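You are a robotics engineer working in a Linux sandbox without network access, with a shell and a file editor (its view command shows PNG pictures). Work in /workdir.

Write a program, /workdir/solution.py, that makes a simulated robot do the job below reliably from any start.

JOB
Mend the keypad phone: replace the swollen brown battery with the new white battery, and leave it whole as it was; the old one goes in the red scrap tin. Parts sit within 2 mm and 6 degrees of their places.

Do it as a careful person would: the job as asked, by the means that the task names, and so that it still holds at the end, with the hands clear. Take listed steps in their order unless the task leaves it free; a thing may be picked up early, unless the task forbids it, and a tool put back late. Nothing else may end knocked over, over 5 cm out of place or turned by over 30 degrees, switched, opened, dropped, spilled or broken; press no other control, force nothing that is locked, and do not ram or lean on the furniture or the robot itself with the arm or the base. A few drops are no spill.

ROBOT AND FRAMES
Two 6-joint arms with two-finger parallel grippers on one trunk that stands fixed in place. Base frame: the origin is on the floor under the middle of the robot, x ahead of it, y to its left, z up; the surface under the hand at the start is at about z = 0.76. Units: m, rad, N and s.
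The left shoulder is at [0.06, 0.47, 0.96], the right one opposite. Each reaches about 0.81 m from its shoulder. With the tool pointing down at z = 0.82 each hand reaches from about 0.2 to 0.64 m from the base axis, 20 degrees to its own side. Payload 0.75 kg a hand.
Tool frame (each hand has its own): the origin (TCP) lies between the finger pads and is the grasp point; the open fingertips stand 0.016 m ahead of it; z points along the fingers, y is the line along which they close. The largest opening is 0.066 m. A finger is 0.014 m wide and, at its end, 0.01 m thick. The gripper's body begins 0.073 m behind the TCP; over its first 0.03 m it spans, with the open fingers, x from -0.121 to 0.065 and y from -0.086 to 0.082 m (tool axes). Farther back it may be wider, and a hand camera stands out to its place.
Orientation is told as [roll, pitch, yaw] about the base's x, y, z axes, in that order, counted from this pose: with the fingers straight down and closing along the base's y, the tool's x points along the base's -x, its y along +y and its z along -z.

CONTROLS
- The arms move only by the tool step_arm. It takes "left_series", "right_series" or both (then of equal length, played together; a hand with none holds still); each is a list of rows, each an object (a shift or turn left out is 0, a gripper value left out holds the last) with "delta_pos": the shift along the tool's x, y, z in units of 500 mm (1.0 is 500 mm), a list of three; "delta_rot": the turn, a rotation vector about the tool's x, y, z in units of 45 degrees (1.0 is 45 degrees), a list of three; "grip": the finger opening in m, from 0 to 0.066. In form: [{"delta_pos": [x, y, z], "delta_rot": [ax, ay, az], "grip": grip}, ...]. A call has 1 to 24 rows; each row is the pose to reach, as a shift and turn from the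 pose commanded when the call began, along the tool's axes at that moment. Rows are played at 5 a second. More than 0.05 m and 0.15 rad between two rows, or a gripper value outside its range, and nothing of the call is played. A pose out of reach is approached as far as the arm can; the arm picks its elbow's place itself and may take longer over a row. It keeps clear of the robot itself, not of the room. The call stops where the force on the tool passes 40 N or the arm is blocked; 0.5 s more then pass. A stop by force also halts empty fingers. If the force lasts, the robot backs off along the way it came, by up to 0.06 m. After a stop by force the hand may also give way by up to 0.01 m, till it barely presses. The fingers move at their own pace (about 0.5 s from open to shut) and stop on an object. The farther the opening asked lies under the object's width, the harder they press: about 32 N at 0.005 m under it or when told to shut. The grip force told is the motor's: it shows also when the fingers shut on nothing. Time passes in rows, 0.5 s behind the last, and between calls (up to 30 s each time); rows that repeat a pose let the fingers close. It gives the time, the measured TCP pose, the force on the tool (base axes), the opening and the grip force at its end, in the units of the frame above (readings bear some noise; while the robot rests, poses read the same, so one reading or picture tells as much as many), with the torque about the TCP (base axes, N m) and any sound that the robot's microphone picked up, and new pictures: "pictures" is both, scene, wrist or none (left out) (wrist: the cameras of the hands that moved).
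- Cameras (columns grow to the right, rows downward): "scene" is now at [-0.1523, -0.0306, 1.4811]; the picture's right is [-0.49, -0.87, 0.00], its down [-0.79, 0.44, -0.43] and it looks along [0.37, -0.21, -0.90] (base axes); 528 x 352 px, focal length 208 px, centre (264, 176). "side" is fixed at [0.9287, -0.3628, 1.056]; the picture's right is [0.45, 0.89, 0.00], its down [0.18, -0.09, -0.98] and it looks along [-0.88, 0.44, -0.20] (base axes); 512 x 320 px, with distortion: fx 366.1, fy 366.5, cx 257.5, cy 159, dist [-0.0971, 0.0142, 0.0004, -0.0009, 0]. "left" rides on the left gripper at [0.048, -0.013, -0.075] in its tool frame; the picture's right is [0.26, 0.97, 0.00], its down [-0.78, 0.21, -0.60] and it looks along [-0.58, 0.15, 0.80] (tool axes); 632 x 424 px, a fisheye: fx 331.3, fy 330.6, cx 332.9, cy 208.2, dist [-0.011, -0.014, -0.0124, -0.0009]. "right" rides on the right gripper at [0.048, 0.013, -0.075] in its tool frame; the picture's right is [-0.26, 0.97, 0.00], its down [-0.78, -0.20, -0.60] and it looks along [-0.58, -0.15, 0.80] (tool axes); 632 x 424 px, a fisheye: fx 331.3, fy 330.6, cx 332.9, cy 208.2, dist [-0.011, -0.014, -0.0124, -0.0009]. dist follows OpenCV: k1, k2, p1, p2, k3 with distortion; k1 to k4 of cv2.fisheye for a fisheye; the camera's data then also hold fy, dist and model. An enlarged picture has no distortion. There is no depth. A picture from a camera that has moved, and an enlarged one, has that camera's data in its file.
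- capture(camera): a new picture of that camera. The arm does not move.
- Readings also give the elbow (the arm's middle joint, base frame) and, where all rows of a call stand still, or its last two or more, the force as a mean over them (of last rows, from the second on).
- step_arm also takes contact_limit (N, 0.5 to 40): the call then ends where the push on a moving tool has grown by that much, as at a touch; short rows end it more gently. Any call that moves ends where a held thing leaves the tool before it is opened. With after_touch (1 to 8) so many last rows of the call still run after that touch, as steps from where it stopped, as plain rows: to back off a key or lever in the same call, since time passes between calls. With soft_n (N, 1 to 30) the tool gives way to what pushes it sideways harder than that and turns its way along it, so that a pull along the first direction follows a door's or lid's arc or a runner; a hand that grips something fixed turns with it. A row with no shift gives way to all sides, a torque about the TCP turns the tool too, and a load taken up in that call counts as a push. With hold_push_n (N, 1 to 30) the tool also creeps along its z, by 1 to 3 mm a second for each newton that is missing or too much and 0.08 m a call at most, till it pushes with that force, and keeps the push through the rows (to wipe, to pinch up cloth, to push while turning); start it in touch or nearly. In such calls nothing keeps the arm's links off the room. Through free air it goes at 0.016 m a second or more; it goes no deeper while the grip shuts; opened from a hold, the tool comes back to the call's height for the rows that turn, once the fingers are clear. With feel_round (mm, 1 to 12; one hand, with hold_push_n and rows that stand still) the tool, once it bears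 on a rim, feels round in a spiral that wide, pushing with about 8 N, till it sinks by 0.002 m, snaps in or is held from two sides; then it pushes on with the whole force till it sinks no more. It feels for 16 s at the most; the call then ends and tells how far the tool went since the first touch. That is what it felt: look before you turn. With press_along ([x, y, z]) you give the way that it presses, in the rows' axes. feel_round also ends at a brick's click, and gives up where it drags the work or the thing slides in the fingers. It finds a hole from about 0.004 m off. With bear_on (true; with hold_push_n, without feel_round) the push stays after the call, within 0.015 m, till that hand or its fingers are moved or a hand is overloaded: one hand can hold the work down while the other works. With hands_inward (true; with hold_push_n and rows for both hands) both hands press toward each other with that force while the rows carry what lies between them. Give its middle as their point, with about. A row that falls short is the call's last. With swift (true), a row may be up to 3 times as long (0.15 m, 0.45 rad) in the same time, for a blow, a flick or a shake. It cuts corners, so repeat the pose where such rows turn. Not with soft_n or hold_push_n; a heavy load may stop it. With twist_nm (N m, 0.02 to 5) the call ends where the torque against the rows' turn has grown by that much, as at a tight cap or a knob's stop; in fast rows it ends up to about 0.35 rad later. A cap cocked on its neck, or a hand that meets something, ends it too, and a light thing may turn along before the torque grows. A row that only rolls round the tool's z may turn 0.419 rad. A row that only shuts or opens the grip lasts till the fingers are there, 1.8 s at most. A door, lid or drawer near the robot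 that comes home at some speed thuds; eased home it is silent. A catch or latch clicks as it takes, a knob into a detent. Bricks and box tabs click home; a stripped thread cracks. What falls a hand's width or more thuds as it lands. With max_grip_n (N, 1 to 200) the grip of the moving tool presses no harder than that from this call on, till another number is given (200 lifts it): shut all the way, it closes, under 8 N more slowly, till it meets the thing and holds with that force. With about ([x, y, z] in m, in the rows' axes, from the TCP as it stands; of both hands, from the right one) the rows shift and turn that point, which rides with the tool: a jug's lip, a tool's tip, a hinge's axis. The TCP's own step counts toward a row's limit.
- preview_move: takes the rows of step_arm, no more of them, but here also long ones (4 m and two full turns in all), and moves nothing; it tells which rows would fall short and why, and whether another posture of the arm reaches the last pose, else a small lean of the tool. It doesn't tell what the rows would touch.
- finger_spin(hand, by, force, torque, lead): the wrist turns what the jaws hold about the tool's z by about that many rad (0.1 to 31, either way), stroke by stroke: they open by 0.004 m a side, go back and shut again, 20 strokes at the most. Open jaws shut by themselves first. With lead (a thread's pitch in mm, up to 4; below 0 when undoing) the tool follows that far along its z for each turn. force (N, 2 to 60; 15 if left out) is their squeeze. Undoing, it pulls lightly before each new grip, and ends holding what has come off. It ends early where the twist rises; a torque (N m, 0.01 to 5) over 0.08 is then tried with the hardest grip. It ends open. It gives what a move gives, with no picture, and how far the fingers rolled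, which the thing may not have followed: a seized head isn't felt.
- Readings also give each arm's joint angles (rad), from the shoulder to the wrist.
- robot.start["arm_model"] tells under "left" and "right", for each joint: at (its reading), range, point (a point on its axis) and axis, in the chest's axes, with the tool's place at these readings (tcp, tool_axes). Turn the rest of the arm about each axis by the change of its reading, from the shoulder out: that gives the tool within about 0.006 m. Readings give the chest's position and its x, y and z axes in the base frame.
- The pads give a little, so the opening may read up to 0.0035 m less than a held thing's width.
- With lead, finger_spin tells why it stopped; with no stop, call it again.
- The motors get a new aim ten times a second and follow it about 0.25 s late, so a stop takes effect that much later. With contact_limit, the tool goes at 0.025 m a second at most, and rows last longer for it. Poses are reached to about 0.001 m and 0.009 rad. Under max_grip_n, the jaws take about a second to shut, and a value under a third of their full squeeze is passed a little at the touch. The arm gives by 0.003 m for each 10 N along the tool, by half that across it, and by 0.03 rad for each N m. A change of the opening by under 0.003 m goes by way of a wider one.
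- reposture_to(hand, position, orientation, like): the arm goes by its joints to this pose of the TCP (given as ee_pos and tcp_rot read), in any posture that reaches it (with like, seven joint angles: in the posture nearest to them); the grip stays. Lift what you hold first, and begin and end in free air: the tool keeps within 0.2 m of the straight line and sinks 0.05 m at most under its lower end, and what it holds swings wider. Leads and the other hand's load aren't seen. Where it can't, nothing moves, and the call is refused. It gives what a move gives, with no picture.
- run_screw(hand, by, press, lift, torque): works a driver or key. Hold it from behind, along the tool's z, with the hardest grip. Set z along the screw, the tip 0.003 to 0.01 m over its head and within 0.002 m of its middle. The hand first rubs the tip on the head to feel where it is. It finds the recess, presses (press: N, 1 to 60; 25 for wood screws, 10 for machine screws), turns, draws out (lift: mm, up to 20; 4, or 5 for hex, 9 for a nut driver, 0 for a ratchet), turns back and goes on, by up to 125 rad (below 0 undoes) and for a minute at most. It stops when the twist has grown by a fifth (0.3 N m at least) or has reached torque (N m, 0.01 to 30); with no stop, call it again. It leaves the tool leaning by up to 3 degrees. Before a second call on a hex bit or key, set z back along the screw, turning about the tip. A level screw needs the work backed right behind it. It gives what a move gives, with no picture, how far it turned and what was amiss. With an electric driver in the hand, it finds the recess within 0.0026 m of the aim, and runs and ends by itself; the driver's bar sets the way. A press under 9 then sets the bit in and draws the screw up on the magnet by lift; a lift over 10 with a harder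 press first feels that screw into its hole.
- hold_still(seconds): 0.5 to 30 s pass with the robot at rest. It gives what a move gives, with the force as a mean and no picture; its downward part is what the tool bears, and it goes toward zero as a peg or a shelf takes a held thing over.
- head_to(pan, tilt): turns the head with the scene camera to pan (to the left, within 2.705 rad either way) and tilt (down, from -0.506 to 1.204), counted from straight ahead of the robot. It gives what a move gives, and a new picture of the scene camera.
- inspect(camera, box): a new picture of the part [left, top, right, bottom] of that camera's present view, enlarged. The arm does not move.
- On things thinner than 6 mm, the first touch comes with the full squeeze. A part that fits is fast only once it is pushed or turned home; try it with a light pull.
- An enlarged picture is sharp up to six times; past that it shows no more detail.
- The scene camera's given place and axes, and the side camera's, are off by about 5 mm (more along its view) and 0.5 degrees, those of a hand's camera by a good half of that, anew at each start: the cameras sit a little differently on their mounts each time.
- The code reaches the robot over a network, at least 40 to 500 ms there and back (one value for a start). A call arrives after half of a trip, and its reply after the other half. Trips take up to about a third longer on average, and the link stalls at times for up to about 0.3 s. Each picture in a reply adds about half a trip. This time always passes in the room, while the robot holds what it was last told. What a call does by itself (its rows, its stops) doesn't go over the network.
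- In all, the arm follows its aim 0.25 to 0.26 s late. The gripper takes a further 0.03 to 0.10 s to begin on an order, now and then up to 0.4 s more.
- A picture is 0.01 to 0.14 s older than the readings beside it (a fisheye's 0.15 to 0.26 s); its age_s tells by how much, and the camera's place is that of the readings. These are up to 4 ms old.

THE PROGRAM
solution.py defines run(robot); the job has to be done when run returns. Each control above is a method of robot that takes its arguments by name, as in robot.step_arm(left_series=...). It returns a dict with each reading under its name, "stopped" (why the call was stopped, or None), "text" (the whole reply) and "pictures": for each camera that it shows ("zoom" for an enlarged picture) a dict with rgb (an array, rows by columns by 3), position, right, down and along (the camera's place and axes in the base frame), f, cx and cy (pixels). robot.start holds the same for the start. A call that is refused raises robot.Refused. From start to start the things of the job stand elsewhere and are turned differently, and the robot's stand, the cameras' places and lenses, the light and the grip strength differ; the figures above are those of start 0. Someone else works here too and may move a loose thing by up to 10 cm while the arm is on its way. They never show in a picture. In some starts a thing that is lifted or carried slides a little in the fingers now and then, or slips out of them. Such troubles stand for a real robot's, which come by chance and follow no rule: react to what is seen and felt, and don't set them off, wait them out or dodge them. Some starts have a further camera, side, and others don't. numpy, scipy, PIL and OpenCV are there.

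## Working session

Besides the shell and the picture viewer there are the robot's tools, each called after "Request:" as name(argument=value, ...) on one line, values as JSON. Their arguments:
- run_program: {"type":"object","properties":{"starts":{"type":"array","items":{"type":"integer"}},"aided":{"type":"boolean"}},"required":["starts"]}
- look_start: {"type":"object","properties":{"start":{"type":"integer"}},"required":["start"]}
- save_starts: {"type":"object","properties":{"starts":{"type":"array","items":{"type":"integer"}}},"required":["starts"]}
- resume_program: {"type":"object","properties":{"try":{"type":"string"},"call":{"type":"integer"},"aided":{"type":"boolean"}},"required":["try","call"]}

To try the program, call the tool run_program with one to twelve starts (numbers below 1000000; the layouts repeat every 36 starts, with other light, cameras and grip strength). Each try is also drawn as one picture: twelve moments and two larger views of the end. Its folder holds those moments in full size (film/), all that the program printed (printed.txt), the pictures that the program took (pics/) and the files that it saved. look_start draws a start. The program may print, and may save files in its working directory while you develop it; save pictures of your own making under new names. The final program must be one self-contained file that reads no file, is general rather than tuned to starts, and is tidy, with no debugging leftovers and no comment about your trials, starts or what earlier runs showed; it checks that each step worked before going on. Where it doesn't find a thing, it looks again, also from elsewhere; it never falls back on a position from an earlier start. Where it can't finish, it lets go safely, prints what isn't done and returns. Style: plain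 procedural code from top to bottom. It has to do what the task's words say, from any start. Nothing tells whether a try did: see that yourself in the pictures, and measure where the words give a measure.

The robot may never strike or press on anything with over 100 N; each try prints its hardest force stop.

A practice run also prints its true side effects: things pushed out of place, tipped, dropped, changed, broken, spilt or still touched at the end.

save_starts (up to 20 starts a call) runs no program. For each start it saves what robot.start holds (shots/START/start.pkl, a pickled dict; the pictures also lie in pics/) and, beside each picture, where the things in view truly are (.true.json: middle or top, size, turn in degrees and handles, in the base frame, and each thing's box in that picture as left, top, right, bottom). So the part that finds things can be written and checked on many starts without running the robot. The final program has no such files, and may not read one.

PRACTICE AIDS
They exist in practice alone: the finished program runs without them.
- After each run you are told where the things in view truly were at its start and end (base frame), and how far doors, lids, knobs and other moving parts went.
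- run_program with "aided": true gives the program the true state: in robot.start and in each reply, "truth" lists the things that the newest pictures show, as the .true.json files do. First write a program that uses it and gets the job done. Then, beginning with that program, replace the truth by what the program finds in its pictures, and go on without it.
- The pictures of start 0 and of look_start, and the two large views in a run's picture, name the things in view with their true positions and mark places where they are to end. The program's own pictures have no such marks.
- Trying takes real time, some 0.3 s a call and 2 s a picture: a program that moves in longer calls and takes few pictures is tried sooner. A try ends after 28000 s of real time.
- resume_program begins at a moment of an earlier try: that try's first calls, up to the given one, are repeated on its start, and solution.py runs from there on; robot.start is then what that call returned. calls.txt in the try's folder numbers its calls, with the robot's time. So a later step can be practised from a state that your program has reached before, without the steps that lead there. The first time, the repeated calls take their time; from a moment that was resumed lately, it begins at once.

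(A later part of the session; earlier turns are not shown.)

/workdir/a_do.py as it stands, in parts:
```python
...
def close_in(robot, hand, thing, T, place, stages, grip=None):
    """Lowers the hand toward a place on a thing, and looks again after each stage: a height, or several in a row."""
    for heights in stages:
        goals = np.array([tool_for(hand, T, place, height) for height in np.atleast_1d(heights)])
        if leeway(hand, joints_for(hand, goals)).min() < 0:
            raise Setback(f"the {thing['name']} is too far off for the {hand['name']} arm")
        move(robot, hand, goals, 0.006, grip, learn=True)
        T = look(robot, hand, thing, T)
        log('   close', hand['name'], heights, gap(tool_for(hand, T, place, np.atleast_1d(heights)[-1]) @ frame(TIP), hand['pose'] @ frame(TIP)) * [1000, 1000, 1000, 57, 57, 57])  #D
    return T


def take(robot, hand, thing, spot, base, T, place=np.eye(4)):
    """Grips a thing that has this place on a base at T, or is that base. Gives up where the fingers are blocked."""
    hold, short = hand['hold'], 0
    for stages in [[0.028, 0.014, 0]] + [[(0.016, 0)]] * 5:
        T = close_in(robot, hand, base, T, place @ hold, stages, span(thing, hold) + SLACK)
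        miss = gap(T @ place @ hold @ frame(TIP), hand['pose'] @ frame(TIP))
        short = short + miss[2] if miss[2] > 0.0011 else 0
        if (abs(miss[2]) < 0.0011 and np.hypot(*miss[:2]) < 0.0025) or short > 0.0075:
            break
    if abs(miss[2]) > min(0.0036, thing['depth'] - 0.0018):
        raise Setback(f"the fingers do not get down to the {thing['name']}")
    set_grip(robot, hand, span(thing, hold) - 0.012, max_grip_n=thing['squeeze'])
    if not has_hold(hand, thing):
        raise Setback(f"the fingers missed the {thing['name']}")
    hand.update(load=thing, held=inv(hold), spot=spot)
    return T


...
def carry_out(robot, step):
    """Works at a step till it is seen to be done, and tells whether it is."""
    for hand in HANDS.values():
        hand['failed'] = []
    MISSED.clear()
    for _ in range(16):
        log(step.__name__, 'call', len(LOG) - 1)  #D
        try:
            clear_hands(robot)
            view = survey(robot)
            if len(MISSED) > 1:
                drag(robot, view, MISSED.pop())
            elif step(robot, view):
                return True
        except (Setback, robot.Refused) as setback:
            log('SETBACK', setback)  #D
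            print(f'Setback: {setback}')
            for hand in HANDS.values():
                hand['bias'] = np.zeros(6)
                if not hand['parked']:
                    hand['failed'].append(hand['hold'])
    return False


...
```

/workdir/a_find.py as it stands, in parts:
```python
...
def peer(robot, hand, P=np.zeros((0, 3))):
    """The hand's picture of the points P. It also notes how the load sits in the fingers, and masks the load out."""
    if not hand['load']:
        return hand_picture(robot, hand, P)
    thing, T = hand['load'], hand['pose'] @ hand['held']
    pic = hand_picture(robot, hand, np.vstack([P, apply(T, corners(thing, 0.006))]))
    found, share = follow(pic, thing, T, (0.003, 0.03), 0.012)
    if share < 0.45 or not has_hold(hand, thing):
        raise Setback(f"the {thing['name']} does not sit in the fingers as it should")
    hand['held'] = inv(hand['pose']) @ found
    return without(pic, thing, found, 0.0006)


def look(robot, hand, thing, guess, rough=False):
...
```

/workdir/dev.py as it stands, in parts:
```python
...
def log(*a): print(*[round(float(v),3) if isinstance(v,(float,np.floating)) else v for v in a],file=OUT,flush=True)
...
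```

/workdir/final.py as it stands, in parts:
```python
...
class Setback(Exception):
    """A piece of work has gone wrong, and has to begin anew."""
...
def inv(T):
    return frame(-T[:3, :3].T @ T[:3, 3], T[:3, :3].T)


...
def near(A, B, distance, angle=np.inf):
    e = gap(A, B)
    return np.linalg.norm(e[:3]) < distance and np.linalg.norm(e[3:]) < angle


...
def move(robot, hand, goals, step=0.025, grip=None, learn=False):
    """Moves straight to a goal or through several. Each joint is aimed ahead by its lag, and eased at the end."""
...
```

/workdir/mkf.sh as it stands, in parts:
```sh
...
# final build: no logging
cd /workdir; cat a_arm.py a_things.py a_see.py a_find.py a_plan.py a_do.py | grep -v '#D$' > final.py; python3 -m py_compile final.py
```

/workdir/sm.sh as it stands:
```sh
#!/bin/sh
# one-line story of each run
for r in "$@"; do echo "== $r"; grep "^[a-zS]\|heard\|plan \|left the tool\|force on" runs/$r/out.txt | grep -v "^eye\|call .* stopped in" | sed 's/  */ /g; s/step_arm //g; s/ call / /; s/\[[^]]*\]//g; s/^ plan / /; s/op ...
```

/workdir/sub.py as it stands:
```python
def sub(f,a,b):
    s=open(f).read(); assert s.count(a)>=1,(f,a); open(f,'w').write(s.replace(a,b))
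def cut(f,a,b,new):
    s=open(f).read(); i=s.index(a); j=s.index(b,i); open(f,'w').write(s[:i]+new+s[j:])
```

```bash
cd /workdir && for f in runs/04[1-8]*/out.txt; do grep -v "seen\|spy\|stops so far" $f | grep -B3 "SETBACK the fingers do not" | grep "close\|SETB" | sed 's/.*\[/[/' | awk -v f=$f '/SETBACK/{print f, $NF, s; s=""; next}{gsub(/[\[\]]/,""); s=s" "$3}'; done
```

```text
runs/041_start41/out.txt cover  2.66 2.71 2.62
runs/041_start41/out.txt cover  2.6 2.62 2.85
runs/041_start41/out.txt cover  3.13 2.7 2.86
runs/041_start41/out.txt cover  2.29 2.66 2.65
runs/041_start43/out.txt cover  -0.36 4.33 4.03
runs/041_start48/out.txt cover  -0.54 -0.59 7.55
runs/041_start48/out.txt cover  1.36 6.27 6.26
runs/041_start48/out.txt cover  0.78 6.64 6.77
runs/041_start48/out.txt cover  2.53 6.12 6.3
runs/041_start48/out.txt cover  5.94 6.25 6.33
runs/041_start48/out.txt cover  0.21 6.73 6.45
runs/041_start48/out.txt cover  1.09 6.53 5.75
runs/041_start48/out.txt cover  -1.58 0.68 8.05
runs/041_start48/out.txt cover  1.57 2.53 7.16
runs/041_start48/out.txt cover  2.79 6.59 6.55
runs/041_start48/out.txt cover  2.14 6.03 6.05
runs/041_start51/out.txt cover  -0.65 -1.8 7.67
runs/041_start51/out.txt cover  0. 0.51 8.71
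runs/041_start52/out.txt cover  -0.16 6.62 5.43
runs/041_start52/out.txt cover  1.47 5.91 5.65
runs/041_start52/out.txt cover  0.14 5.94 5.58
runs/041_start52/out.txt cover  0.33 5.55 5.27
runs/044_start48/out.txt cover  -3.7 -2.17 7.92
runs/046_start54/out.txt battery  0.98 0.25 10.96
runs/046_start54/out.txt battery  -0.87 1.96 8.81
runs/046_start61/out.txt cover  3.11 1.33 12.88
runs/046_start61/out.txt cover  -0.61 0.48 13.85
runs/048_start50/out.txt cover  0.29 4.02 4.09
runs/048_start50/out.txt cover  0.51 4.08 4.25
runs/048_start50/out.txt cover  3.81 3.67 3.72
runs/048_start50/out.txt cover  3.11 3.26 3.76
runs/048_start50/out.txt cover  -0.3 3.95 3.76
runs/048_start69/out.txt battery  -0.22 5.75 4.87
runs/048_start69/out.txt battery  0.15 5.56 4.17
runs/048_start73/out.txt cover  -2.23 -0.74 9.82
runs/048_start73/out.txt cover  -1.38 -1.3 10.41
runs/048_start78/out.txt battery  0.25 -2.26 7.75
runs/048_start78/out.txt battery  0.1 -0.65 9.02
```

```bash
cd /workdir && export OMP_NUM_THREADS=1 && cat > ed.py <<'E'
from sub import sub
sub('a_find.py','''    hand['held'] = inv(hand['pose']) @ found
''','''    hand['held'] = inv(hand['pose']) @ found
    if not near(hand['held'], inv(hand['hold']), 0.02, 0.22):
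        raise Setback(f"the {thing['name']} has slid too far in the fingers")
''')
sub('a_do.py','''        move(robot, hand, goals, 0.006, grip, learn=True)
''','''        move(robot, hand, goals, 0.006, grip, learn=True)
        if not near(hand['pose'], goals[-1], 0.013):
            raise Setback(f"the {hand['name']} hand is held up over the {thing['name']}")
''')
sub('a_do.py',"min(0.0036, thing['depth'] - 0.0018)","min(0.0045, thing['depth'] - 0.0018)")
sub('a_do.py',"    for _ in range(16):\n        log(step","    for _ in range(24):\n        log(step")
E
python3 ed.py && ./mkf.sh && python3 unused.py; awk 'length>120' final.py; for s in 69 72 73 74 75 76 78 79 80 81; do echo -n "048_start$s "; done > /tmp/l; python3 ev.py $(cat /tmp/l); ./sm.sh 048_start74 048_start78 048_start79 048_start81 048_start73
```

```text
unused top ['run']
find_camera unused {'eye'} undefined set() shadows set()
sight unused {None} undefined set() shadows set()
048_start69 bat [ 0.2 -0.5  0. ] y0 t0 cov [0.8 0.8 0. ] y0 t0 old 3 ph 17mm/-11 tin 0mm/0 rest 0mm/0 F28 ps 302
048_start72 bat [0.2 0.2 0. ] y0 t0 cov [ 0.3 -0.2  0. ] y1 t0 old 19 ph 4mm/-1 tin 0mm/0 rest 0mm/0 F31 ps 221
048_start73 bat [-0.5 -0.6  0. ] y-1 t0 cov [ 0.3 -0.2  0. ] y0 t0 old 4 ph 6mm/1 tin 6mm/0 rest 0mm/0 F28 ps 351
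048_start74 bat [-0.2  0.1  0. ] y0 t0 cov [ 0.6 -0.1  0. ] y0 t0 old 1 ph 2mm/-3 tin 9mm/0 rest 0mm/0 F31 ps 374
048_start75 bat [ 0.5 -0.8  0. ] y0 t0 cov [ 0.1 -0.2  0. ] y-1 t0 old 3 ph 9mm/-2 tin 0mm/0 rest 0mm/0 F32 ps 349
048_start76 bat [ 0.8 -0.   0. ] y0 t0 cov [ 0.6 -0.1  0. ] y0 t0 old 4 ph 8mm/5 tin 3mm/0 rest 0mm/0 F27 ps 343
048_start78 bat [-0.1  0.   0. ] y0 t0 cov [ 0.7 -0.1  0. ] y0 t0 old 3 ph 4mm/-1 tin 2mm/0 rest 0mm/0 F32 ps 352
048_start79 bat [ 0.1 -0.   0. ] y1 t0 cov [ 0.3 -0.   0. ] y0 t0 old 22 ph 6mm/0 tin 0mm/0 rest 0mm/-1 F32 ps 246
048_start80 bat [-0.9  0.8  0. ] y0 t0 cov [-0.7  0.5  0. ] y0 t0 old 4 ph 8mm/-5 tin 0mm/0 rest 0mm/0 F28 ps 244
048_start81 bat [ 0.7 -0.7  0. ] y0 t0 cov [-0.7  0.3  0. ] y-1 t0 old 3 ph 0mm/0 tin 2mm/0 rest 5mm/4 F31 ps 180
== 048_start74
OPEN 0; opening 100 shift 0.446 ;OPEN 24; opening 0.357 shift 100; 52 pop;OPEN 63;SCRAP 69; old stop 1.342 Rn-0.00  direct 1.12 Rn-0.00;SCRAP 89;FIT 94; new stop 0.711 LF-0.00  direct 0.48 LF+0.30;letgo new 0.763;SETBACK practice drop;FIT 117; new stop 0.979 RE-0.30  direct 1.85 Ln-0.30;FIT 139; new stop 0.367 Rn-0.00  direct 0.01 Rn-0.00;letgo new 0.807;SETBACK practice drop;FIT 160; new stop 1.61 Rn+0.30 ;FIT 189; new stop 0.728 Ln-0.15  direct 0.15 Rn+0.30;letgo new 0.573;SETBACK practice drop;FIT 209; new stop 0.719 Ln-0.15 ;FIT 243; new stop 0.423 Ln-0.00  direct 0.19 Ln-0.30;FIT 270;CLOSE 279; cover stop 0.875 Ln-0.00  direct 0.29 LF+0.30; 308 snap;CLOSE 310; phone stop 0.109 Rn-0.00@48  direct 0.08 Rn-0.15@48;CLOSE 349;scrap_loose_battery 368;
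== 048_start78
OPEN 0; opening 100 shift 0.733 ;OPEN 27; opening 0.357 shift 100; 55 pop;letgo cover 0.234;SETBACK practice drop;OPEN 64; cover stop 3.556 RF+0.30 ;SETBACK the cover lies otherwise than it seemed;OPEN 75; cover stop 3.727 LF+0.15 ;letgo cover 0.213;SETBACK practice drop;OPEN 99; cover stop 2.353 RF+0.30@-24 ;OPEN 126;SCRAP 132; old stop 1.73 Rn-0.00  direct 1.42 Rn-0.00;letgo old 0.25;SETBACK practice drop;SCRAP 149; old stop 1.129 RE-0.00  direct 1.25 Rn-0.30;SETBACK the fingers do not get down to the old;SCRAP 163; old stop 1.231 RE-0.00  direct 1.05 Rn-0.00;SETBACK the fingers do not get down to the old;SCRAP 176; drag Ln-0.45  ;SCRAP 191; old stop 0.735 Ln-0.30  direct 0.26 Rn+0.30;SCRAP 216;FIT 221; new stop 0.409 Ln-0.00  direct 0.14 Ln-0.30;FIT 247;CLOSE 256; cover stop 1.118 Rn+0.15  direct 0.12 Rn+0.15; 283 snap;CLOSE 285; phone stop 0.49 Rn-0.00@48  direct 0.44 Rn+0.15@48;CLOSE 327;scrap_loose_battery 346;
== 048_start79
OPEN 0; opening 0.45 shift 100; 32 pop;letgo cover 0.384;SETBACK practice drop;OPEN 41; cover stop 2.746 Ln+0.15 ;OPEN 76;SCRAP 81; old stop 2.011 Rn-0.30  direct 1.77 Rn-0.30;letgo old 0.782;SETBACK practice drop;SCRAP 97;FIT 103; new stop 0.654 Ln-0.00  direct 0.42 Ln+0.15;FIT 127;CLOSE 136; cover stop 0.399 Ln+0.15  direct 0.14 Ln+0.15;SETBACK the cover is not where it was;CLOSE 145; cover stop 0.978 Rn+0.15  direct 0.59 Ln+0.15;letgo cover 0.603;SETBACK practice drop;CLOSE 165; cover stop 2.155 Ln+0.15@-24 ;CLOSE 192; cover stop 0.895 LF-0.00  direct 0.39 LF-0.15;CLOSE 221; 238 snap;scrap_loose_battery 241;
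== 048_start81
OPEN 0; opening 0.772 shift 100; 27 pop;OPEN 39;SCRAP 44; old stop 0.775 Rn-0.00  direct 0.56 Rn-0.00;SCRAP 64;FIT 69; new stop 0.54 Ln-0.15  direct 0.80 Ln-0.30;FIT 99;CLOSE 108; cover stop 0.975 Ln+0.15  direct 0.57 Rn-0.00;SETBACK the cover is not where it was;CLOSE 118; cover stop 1.147 Ln+0.15@-24  direct 1.40 LF+0.45; 152 snap;CLOSE 154;scrap_loose_battery 174;
== 048_start73
OPEN 0; opening 100 shift 0.548 ;OPEN 25; opening 0.377 shift 100; 51 pop;OPEN 62;SCRAP 69; old stop 1.038 Ln-0.00  direct 1.21 Rn-0.30;SCRAP 89;FIT 94; new stop 0.266 Rn-0.00  direct 0.50 Rn-0.30;FIT 130;CLOSE 139; cover stop 0.363 Ln+0.15  direct 0.02 Ln+0.15;letgo cover 0.941;SETBACK practice drop;CLOSE 160; cover stop 3.121 Ln+0.15 ;letgo cover 0.302;SETBACK practice drop;CLOSE 186; cover stop 3.199 LF-0.00  direct 2.75 LF-0.00;SETBACK the fingers do not get down to the cover;CLOSE 203; cover stop 3.434 Ln+0.45  direct 2.88 Ln+0.45;SETBACK the fingers do not get down to the cover;CLOSE 219; drag LF-0.30  ;CLOSE 234; cover stop 1.202 LF-0.30  direct 0.44 LF-0.30;letgo cover 0.206;SETBACK practice drop;CLOSE 254; cover stop 1.274 LF-0.00  direct 0.52 LF-0.00; 281 snap;CLOSE 283; phone stop 0.54 Ln-0.00@48  direct 0.27 Ln-0.00@48;CLOSE 326;scrap_loose_battery 345;
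```

```bash
cd /workdir && ls && wc -l a_*.py final.py && cat mk.sh mkf.sh mke.sh && cat e32.py
```

```text
__pycache__
a_arm.py
a_do.py
a_find.py
a_plan.py
a_see.py
a_things.py
allviews.pkl
c1.py
c2.py
c3.py
core.py
dev.py
e20.py
e21.py
e22.py
e23.py
e24.py
e30.py
e31.py
e32.py
e33.py
e34.py
ed.py
ev.py
final.py
j1.py
j2.py
j3.py
j4.py
j5.py
j6.py
jm.py
ld.py
lg.py
lw.py
mk.sh
mke.sh
mkf.sh
mont.py
ms1.py
o1.py
old
ot.sh
p1.py
p2.py
p3.py
p4.py
par.pkl
pics
plan1.py
pp.py
q1.py
q2.py
q3.py
q4.py
q5.py
q6.py
q7.py
q8.py
q9.py
rough.pkl
rs.py
runs
shots
sm.sh
solution.py
st.py
start0
sub.py
t1.py
t2.py
t3.py
t4.py
t5.py
t6.py
tab.py
tints.pkl
tinview0.pkl
tinview1.pkl
unused.py
v1.py
v2.py
v2a.txt
v2b.txt
v3.py
v4.py
v5.py
v6.py
v7.py
v8.py
v9.py
vis.py
vm.py
   234 a_arm.py
   394 a_do.py
   149 a_find.py
   239 a_plan.py
   287 a_see.py
   161 a_things.py
  1446 final.py
  2910 total
#!/bin/sh
cd /workdir; cat a_arm.py a_things.py a_see.py a_find.py a_plan.py a_do.py dev.py > solution.py; python3 -m py_compile solution.py
#!/bin/sh
# final build: no logging
cd /workdir; cat a_arm.py a_things.py a_see.py a_find.py a_plan.py a_do.py | grep -v '#D$' > final.py; python3 -m py_compile final.py
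#!/bin/sh
cd /workdir; cat a_arm.py a_things.py a_see.py a_find.py a_plan.py a_do.py dev.py rs.py $1 > solution.py; python3 -m py_compile solution.py
# practice only: lets go of the load somewhere on the way, to exercise the recovery
true_carry=carry; DROPS=[]; RNG=[]
def carry(robot,hand,goal):
    if not RNG: RNG.append(np.random.default_rng(int(np.sum(robot.start['pictures']['scene']['rgb'][::7,::7]))))
    rng=RNG[0]
    if len(DROPS)>=3 or rng.random()>(0.2 if hand['load']['name']=='phone' else 0.5): return true_carry(robot,hand,goal)
    global move
    true_move=move; u=rng.uniform(0.05,1)
    def part(robot,hand,goals,step):
        true_move(robot,hand,[goals[0],between(goals[0],goals[1],u)],step)
    move=part
    try: true_carry(robot,hand,goal)
    finally: move=true_move
    DROPS.append(u); log('letgo',hand['load']['name'],u)
    set_grip(robot,hand,span(hand['load'],hand['hold'])+0.008)
    raise Setback('practice drop')
```

```bash
cd /workdir && cat a_arm.py a_things.py
```

```text
"""Mends the keypad phone: takes its cover off, swaps the battery and puts the cover back.

The scene camera finds things roughly, by matching drawings of them. The arms are soft and misread their own pose,
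so a hand comes to a thing in stages, and after each its camera finds the thing anew by its edges.
Each piece of work starts from a fresh look at the bench. That checks the last one, and makes up for slips and for
things that have been moved. Poses are 4 x 4 matrices in the base frame; units are m, rad and N.
"""
import cv2
import numpy as np

TABLE = 0.76
WIDE = 0.066    # the fingers' widest opening
SLACK = 0.01    # how much wider than a thing they are as they come down around it
HOVER = 0.045   # the height from which a hand takes its first look at a thing
CLEAR = 0.0115  # the height over its place at which a part is just clear of the phone
UNFIT = 100     # the cost of a plan that will not do
YAWS = np.arange(16) * np.pi / 8

HANDS = {}   # each hand's state
PLACES = {}  # where each thing was seen last, and the phone's home
HEARD = []   # the sounds of each move
MISSED = []  # a loose part, once for each try at gripping it that has failed

# The tool's axes with the fingers straight down; where the fingertips touch, and where the hand's camera sees them.
DOWN = np.diag([-1.0, 1.0, -1.0])
TIP = np.array([0, 0, 0.016])
TIP_IN_VIEW = np.array([0.0035, 0, 0.016])

# The arm's turning joints and the link behind each; how stiff each is, how far it lags by friction,
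# the least turn that takes up that lag, and its sag for each m of the tool's lever.
TURNING = [0, 1, 3, 4, 5, 6]
LINKS = np.array([[0, 0, 0], [0.0596, 0, 0.3], [0, 0, 0.3], [0, 0, 0], [0, 0, 0], [0, 0, 0.1997]])
STIFFNESS = np.array([160.0, 200.0, 300.0, 100.0, 100.0, 16.0])
DEAD_BAND = np.array([0.003, 0.02, 0.0065, 0.0035, 0.0036, 0.004])
LEAST_TURN = np.array([0.0015, 0.002, 0.003, 0.004, 0.004, 0.006])
SAG = np.array([0, 0.047, 0, 0.06, 0.04, 0])


class Setback(Exception):
    """A piece of work has gone wrong, and has to begin anew."""


# ---------------------------------------------------------------- poses

def turn(v):
    return cv2.Rodrigues(np.asarray(v, float))[0]


def turn_of(R):
    v = np.array([R[2, 1] - R[1, 2], R[0, 2] - R[2, 0], R[1, 0] - R[0, 1]]) / 2
    s, c = np.linalg.norm(v), (np.trace(R) - 1) / 2
    return v * np.arctan2(s, c) / s if s > 1e-7 else cv2.Rodrigues(R)[0].ravel()


def frame(p=(0, 0, 0), R=np.eye(3)):
    T = np.eye(4)
    T[:3, :3], T[:3, 3] = R, p
    return T


def level(yaw, p=(0, 0, 0)):
    """A level pose, or one for each of many yaws."""
    T, c, s = np.zeros(np.shape(yaw) + (4, 4)) + np.eye(4), np.cos(yaw), np.sin(yaw)
    T[..., 0, 0], T[..., 0, 1], T[..., 1, 0], T[..., 1, 1], T[..., :3, 3] = c, -s, s, c, p
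    return T


def heading(T):
    return np.arctan2(T[..., 1, 0], T[..., 0, 0])


def swing(A, B):
    """The shortest turn about the upright from one pose to another."""
    return (heading(B) - heading(A) + np.pi) % (2 * np.pi) - np.pi


def raised(T, height):
    return frame([0, 0, height]) @ T


def inv(T):
    return frame(-T[:3, :3].T @ T[:3, 3], T[:3, :3].T)


def apply(T, P):
    return (T[..., :3, :3] @ np.swapaxes(P, -1, -2) + T[..., :3, 3:]).swapaxes(-1, -2)


def gap(A, B):
    """The shift and the turn from one pose to another."""
    return np.r_[B[:3, 3] - A[:3, 3], turn_of(B[:3, :3] @ A[:3, :3].T)]


def near(A, B, distance, angle=np.inf):
    e = gap(A, B)
    return np.linalg.norm(e[:3]) < distance and np.linalg.norm(e[3:]) < angle


def between(A, B, u):
    e = gap(A, B) * u
    return frame(A[:3, 3] + e[:3], turn(e[3:]) @ A[:3, :3])


def camera_pose(pic):
    u, _, v = np.linalg.svd(np.array([pic['right'], pic['down'], pic['along']]).T)
    return frame(pic['position'], u @ v)


# ---------------------------------------------------------------- the arms

def forward(hand, q):
    """The tool's pose at these joint angles, with each joint's axis and place."""
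    R, p, axes, points = np.eye(3), hand['shoulder'], [], []
    for axis, angle, link in zip(hand['axes'], q, LINKS):
        axes.append(R @ axis)
        points.append(p)
        R = R @ turn(axis * angle)
        p = p + R @ link
    return frame(p, R), np.array(axes), np.array(points)


def joints_for(hand, T):
    """The joint angles for a pose, or for each of many."""
    upper, fore, kink = np.linalg.norm(LINKS[1]), LINKS[2, 2], np.arctan2(LINKS[1, 0], LINKS[1, 2])
    x, y, z = np.moveaxis(T[..., :3, 3] - T[..., :3, :3] @ LINKS[5] - hand['shoulder'], -1, 0)
    bend = np.arccos(np.clip((x * x + y * y + z * z - upper ** 2 - fore ** 2) / (2 * upper * fore), -1, 0.98))
    way = np.arctan2(y, x)
    dip = np.arctan2(np.hypot(x, y), z) - np.arctan2(fore * np.sin(bend), upper + fore * np.cos(bend))
    a, b, c, d = np.cos(way), np.sin(way), np.cos(dip + bend), np.sin(dip + bend)
    wrist = np.moveaxis([[c * a, c * b, -d], [-b, a, 0 * a], [d * a, d * b, c]], (0, 1), (-2, -1)) @ T[..., :3, :3]
    s = -hand['side']
    return np.stack([s * way, dip - kink, bend + kink, s * np.arctan2(wrist[..., 1, 2], wrist[..., 0, 2]),
                     np.arccos(np.clip(wrist[..., 2, 2], -1, 1)),
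                     s * np.arctan2(wrist[..., 2, 1], -wrist[..., 2, 0])], -1)


def leeway(hand, q):
    """How far the joints are from their limits, and the elbow from being stretched."""
    return np.minimum(np.minimum(q - hand['limits'][:, 0], hand['limits'][:, 1] - q).min(-1), q[..., 2] - 0.42)


def aim_for(hand, q, ahead=0):
    """The pose to command so that the soft joints come to these angles under the arm's own weight."""
    T, axes, points = forward(hand, q)
    return forward(hand, q + hand['bias'] + SAG * np.cross(axes, T[:3, 3] - points)[:, 2] + ahead)[0]


def note(reply):
    for name, hand in HANDS.items():
        hand['q'] = np.array(reply[name + '_joint angles'])[TURNING]
        hand['pose'] = forward(hand, hand['q'])[0]
        hand['opening'] = reply[name + '_opening']
    HEARD.append(str(reply.get('heard') or ''))
    return reply


def set_up(robot):
    for record in (PLACES, HEARD, MISSED):
        record.clear()
    for name, side in (('left', 1), ('right', -1)):
        roll, bend = [0, 0, -side], [0, 1, 0]
        HANDS[name] = dict(
            name=name, side=side, parked=False,
            shoulder=np.add(robot.start['chest position'], [0.06, 0.47 * side, 0]),
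            axes=np.array([roll, bend, bend, roll, bend, roll], float),
            limits=np.array(robot.start['arm_model'][name]['range'])[TURNING],
            bias=np.zeros(6),  # what is added to the joints' aims, learnt from their misses
            sighted=0.5,       # how well its camera has seen its fingertips
            offset=np.eye(4),  # from the scene camera's view of the bench to its own camera's
            hold=np.eye(4),    # the tool's planned pose in the frame of the thing at hand
            failed=[],         # the holds that have failed in this step
            load=None,         # the thing in its fingers
            held=np.eye(4),    # that thing's pose in the tool's frame
            spot=None)         # where that thing can be laid down
    note(robot.start)
    for name, hand in HANDS.items():
        hand['aim'] = hand['pose']
        hand['eye'] = inv(hand['pose']) @ camera_pose(robot.start['pictures'][name])


def play(robot, hand, aims, grip=None, **options):
    """Sends the poses as rows, with more between them where they lie far apart."""
    path, hand['parked'] = [hand['aim']], False
    for T in aims:
        start = path[-1]
        e = gap(start, T)
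        n = int(max(np.linalg.norm(e[:3]) / 0.045, np.linalg.norm(e[3:]) / 0.14)) + 1
        path += [between(start, T, (k + 1) / n) for k in range(n)]
    for first in range(1, len(path), 24):
        rows = []
        for T in path[first:first + 24]:
            d = inv(hand['aim']) @ T
            rows.append({'delta_pos': (d[:3, 3] / 0.5).tolist(),
                         'delta_rot': (turn_of(d[:3, :3]) / (np.pi / 4)).tolist()})
            if grip is not None:
                rows[-1]['grip'] = float(grip)
        reply = note(robot.step_arm(**{hand['name'] + '_series': rows}, **options))
        hand['aim'] = T
        if reply['stopped'] or 'as far as' in reply['text']:
            hand['aim'] = hand['pose']
            raise Setback(f"the {hand['name']} arm stopped short: {reply['stopped'] or 'out of reach'}")


def move(robot, hand, goals, step=0.025, grip=None, learn=False):
    """Moves straight to a goal or through several. Each joint is aimed ahead by its lag, and eased at the end."""
    aims, start, q = [], hand['pose'], hand['q']
    for goal in np.reshape(goals, (-1, 4, 4)):
        first, last = q, joints_for(hand, goal)
        n = int(max(np.linalg.norm(gap(start, goal)[:3]) / step, np.abs(last - first).max() / min(0.12, step * 8))) + 1
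        way = np.array([between(start, goal, u) for u in np.linspace(0, 1, n + 1)])
        if not hand['load'] or np.abs(np.diff(joints_for(hand, way), axis=0)).max() > 0.6:
            way[:, :3, :3] = [forward(hand, angles)[0][:3, :3] for angles in np.linspace(first, last, n + 1)]
        for T in way[1:]:
            q, before = joints_for(hand, T), q
            aims.append(aim_for(hand, q, DEAD_BAND * np.clip((q - before) * n / LEAST_TURN, -1, 1)))
        aims.append(aims[-1])
        start = goal
    play(robot, hand, aims + [aims[-1], aim_for(hand, q)], grip)
    MOVES.append((hand['name'], len(LOG) - 1, learn, first, q, hand['q'], hand['bias']))  #D
    if learn:
        hand['bias'] = hand['bias'] + 0.65 * (np.abs(q - first) > LEAST_TURN) * np.clip(q - hand['q'], -0.02, 0.02)


def set_grip(robot, hand, opening, **options):
    play(robot, hand, [hand['aim']] * 3, opening, **options)


def press(robot, hand, pose, force, rows=4):
    """Leans the aim so far under the pose that the fingertips press down with this force."""
    q = joints_for(hand, pose)
    _, axes, points = forward(hand, q)
    give = -force * np.cross(axes, apply(pose, TIP[None]) - points)[:, 2] / STIFFNESS
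    aim = aim_for(hand, q, give + np.clip(give, -DEAD_BAND, DEAD_BAND))
    play(robot, hand, [between(hand['aim'], aim, (k + 1) / rows) for k in range(rows)])


# ---------------------------------------------------------------- the things
# A thing's frame lies in the middle of its top, x along its length: the phone's at its cover, toward its head,
# a battery's toward its contacts. Drawings are in mm. A colour is brightness, green over red and green over blue.

# How the colour steps at an edge, the colours of patches as against the bare table, and the table's own.
BRIGHT, GREENER, GREYER = np.array([1.0, 0, 0]), np.array([0, 0.5, 0]), np.array([0, 1.5, -1.0])
TEAL, GREY, PALE, RED = (0.45, 0.57, -0.08), (-0.13, 0.09, -0.06), (0.05, 0.1, -0.08), (0.07, -0.42, 0)
WHITE, BEIGE, BLACK, GOLD = (0.9, 0.11, -0.07), (0.65, 0.08, 0.03), (-0.25, 0.1, -0.07), (0.6, 0, 0.12)
WOOD = (0, -0.11, 0.08)
DULL, REDDISH, TEALISH, BLUISH, GREENISH = range(5)


def lines(ends, kind, step=1.5):
    """Points along straight edges, each with its direction and the colour step from its right to its left."""
    rows = []
    for a, b in np.array(ends, float):
        length = np.linalg.norm(b - a)
        n = int(length / step) + 1
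        rows += [[*(a + (b - a) * (k + 0.5) / n) / 1000, *(b - a) / length, *kind] for k in range(n)]
    return np.array(rows)


def oblong(x0, x1, y0, y1, z):
    c = [(x0, y0, z), (x1, y0, z), (x1, y1, z), (x0, y1, z)]
    return [(c[k], c[(k + 1) % 4]) for k in range(4)]


def outline(x0, x1, width, radius, top, bottom, bevel, kind, eye):
    """The silhouette of a rounded slab as the eye sees it."""
    E = []
    for k, (a, b) in enumerate(oblong(x0 + radius, x1 - radius, radius - width / 2, width / 2 - radius, top)):
        angles = (k - 1 + np.linspace(0, 1, 5 if radius > 2 else 2)) * np.pi / 2
        arc = [np.add(b, radius * np.array([np.cos(t), np.sin(t), 0])) for t in angles]
        E += [lines([(arc[0] + np.subtract(a, b), arc[0])], kind, 2), lines(list(zip(arc, arc[1:])), kind, 3)]
    E = np.vstack(E)
    out = np.cross(E[:, 3:6], [0, 0, 1])
    ray = eye - E[:, :3]
    facing = (ray * out).sum(1)
    slope = np.arctan2(np.abs(facing), ray[:, 2])
    E[:, :3] -= out * (bevel / 1000 * (1 - np.cos(slope)))[:, None]
    inset = bevel * (1 - np.sin(slope))
    E[:, 2] = np.where(facing > 0, bottom + inset, top - inset) / 1000
    return E


def cover_edges(eye):
    return outline(-39.35, 39.35, 50, 5.8, 0, -8.8, 0.7, GREENER, eye)


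def tin_edges(eye):
    return outline(-60, 60, 90, 8, 0, -28, 1, -GREENER, eye)


def battery_edges(eye):
    """A battery's rim, its black band and its contacts."""
    top = lines(oblong(-26.3, 26.3, -16.7, 16.7, -0.1), BRIGHT, 2)
    ray = eye - top[:, :3]
    over_side = (np.cross(top[:, 3:6], [0, 0, 1]) * ray).sum(1) > 0.2 * ray[:, 2]
    rim = np.vstack([outline(-26.6, 26.6, 34, 0.8, 0, -5, 0.2, BRIGHT, eye), top[over_side]])
    E = [rim[(rim[:, 0] < 0.019) | (rim[:, 2] < -0.002)], lines([((18.8, -16, 0), (18.8, 16, 0))], BRIGHT)]
    for y in (-4, -8, -12):
        a, _, b, c = oblong(21.8, 25.6, y - 1.35, y + 1.35, 0)
        E.append(lines([a, b, c], BRIGHT, 1))
    return np.vstack(E)


def face_edges(eye):
    """Those of a battery's edges that show when it lies in the bay."""
    E = battery_edges(eye)
    return E[E[:, 2] > -0.002]


def head_edges(eye):
    """The rim of the phone's head, and its speaker's slots."""
    rim = outline(-39.3, 76.55, 50, 7.6, 0, -14.3, 2.1, GREYER, eye)
    slots = [lines(oblong(44.85, 51.9, y - 0.65, y + 0.65, 0), BRIGHT, 2.5) for y in range(-9, 10, 3)]
    return np.vstack([rim[rim[:, 0] > 0.046]] + slots)


def whole_edges(eye):
    cover, seam = cover_edges(eye), lines([((39.1, -17, -0.3), (39.1, 17, -0.3))], GREENER, 2)
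    return np.vstack([cover[cover[:, 0] < 0.035], seam, head_edges(eye)])


def open_edges(eye):
    """The open phone's head, body, contacts and the walls of its bay."""
    body = outline(-39.3, 76.55, 50, 7.6, -6.9, -14.3, 1.7, GREYER, eye)
    contacts = [lines(oblong(26.5, 29.4, y - 1.15, y + 1.15, -4.15)[:3], BRIGHT) for y in (-4, -8, -12)]
    walls = [((-29.3, -17, -4.1), (-29.3, 17, -4.1)), ((26.4, 17, -4.1), (26.4, -1, -4.1))]
    for a, b in ((-27.5, -16.4), (12.5, 25)):
        walls += [((a, 18.35, -4.1), (b, 18.35, -4.1)), ((b, -18.35, -4.1), (a, -18.35, -4.1))]
    return np.vstack([head_edges(eye), body[body[:, 0] < 0.034], *contacts, lines(walls, BRIGHT)])


def empty_edges(eye):
    labels = oblong(-23.45, -3.4, -14, 14, -8) + oblong(4.45, 20.5, -13, 13, -8)
    return np.vstack([open_edges(eye), lines(labels, BRIGHT, 2.3)])


def loaded_edges(eye):
    return np.vstack([open_edges(eye), face_edges(eye - BAY[:3, 3]) + np.r_[BAY[:3, 3], [0] * 6]])


def battery_looks(colour, x=0, top=0, bottom=5):
    """Like all looks, patches in the order of painting: their bounds in x, y and depth, and their colour."""
    return [(x - 26.5, x + 26.5, -17, 17, top, bottom, colour),
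            (x + 19, x + 26, -16.6, 16.6, top, top, BLACK),
            (x + 22, x + 26.5, -13, -3, top, top, GOLD),
            (x - 21, x - 14.4, -10.3, 10.3, top, top, (0.55, 0.1, -0.07))]


BODY = [(-39.3, 76.7, -25, 25, 7, 16, GREY), (-37, -29, -19, 19, 4, 4, PALE),
        (26, 35, -22, 22, 4, 4, PALE), (26, 29.4, -13, -3, 4, 4, GOLD)]
HEAD = [(39.3, 76.7, -25, 25, 0, 7, GREY), (44.4, 51.4, -9.6, 9.6, 0, 0, (0.25, 0.1, -0.07))]
LABELS = [(-23.5, -3.4, -14, 14, 8, 8, WHITE), (4.5, 20.5, -13, 13, 8, 8, (0.6, 0.08, -0.04))]

# A thing's box holds its least and most x, half its width and its height. It is gripped at one of its grips (the
# first by choice), so deep and so hard; a loose one also elsewhere. Its mark is a place along it, a tint, and the
# least of that tint that shows there. The weight evens out the scores of the phone's forms.
COVER = dict(name='cover', box=(-0.0393, 0.0393, 0.025, 0.0085), grips=[0], depth=0.0065, squeeze=20, loose=True,
             edges=cover_edges, looks=[(-39.3, 39.3, -25, 25, 0, 8, TEAL)], hues=[TEALISH])
NEW = dict(name='new battery', box=(-0.0265, 0.0265, 0.017, 0.0053), grips=[0], depth=0.0043, squeeze=15, loose=True,
           edges=battery_edges, looks=battery_looks(WHITE), hues=[DULL], mark=(0.002, [0, 0, -1], 0.008))
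OLD = dict(NEW, name='old battery', looks=battery_looks(BEIGE), mark=(0.002, [0, 0, 1], -0.008))
TIN = dict(name='tin', box=(-0.06, 0.06, 0.045, 0.028), loose=False,
           edges=tin_edges, looks=[(-60, 60, -45, 45, 0, 18, RED)], hues=[REDDISH])
EMPTY = dict(name='phone', box=(-0.0393, 0.0767, 0.025, 0.016), grips=[0.048, 0.015], depth=0.012, squeeze=30,
             loose=False, edges=empty_edges, looks=BODY + LABELS + HEAD, hues=[DULL], mark=(0.06, [0, 1, 0], 0.045),
             weight=1.06)
WITH_OLD = dict(EMPTY, edges=loaded_edges, looks=BODY + battery_looks(BEIGE, -1.2, 3, 3) + HEAD, weight=1)
WITH_NEW = dict(WITH_OLD, looks=BODY + battery_looks(WHITE, -1.2, 3, 3) + HEAD)
WHOLE = dict(EMPTY, edges=whole_edges, looks=BODY + HEAD + COVER['looks'], hues=[DULL, TEALISH], weight=0.78)

BAY = frame([-0.0012, 0, -0.0032])  # the battery's place in the phone
ON_HEAD = np.array([0.055, 0, 0])   # where the phone can be held down
BENCH = frame([0.42, 0, TABLE])     # the middle of what both hands reach


def corners(thing, margin=0):
    x0, x1, y, depth = thing['box']
    return np.array([[a, b, c] for a in (x0 - margin, x1 + margin) for b in (-y - margin, y + margin)
                     for c in (0, -depth)])


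def footprint(thing):
    x0, x1, y, _ = thing['box']
    return np.array([[a, b, 0] for a in np.linspace(x0, x1, 7) for b in np.linspace(-y, y, 4)])


def on_table(thing, T):
    """The pose of a thing that lies flat on the table under T."""
    return level(heading(T), [*T[:2, 3], TABLE + thing['box'][3]])


def lies_on(phone, thing, T):
    """Whether a thing at T reaches over the phone."""
    x0, x1, y, _ = WHOLE['box']
    P = apply(inv(phone) @ T, footprint(thing))
    return np.any((P[:, 0] > x0) & (P[:, 0] < x1) & (np.abs(P[:, 1]) < y))
```

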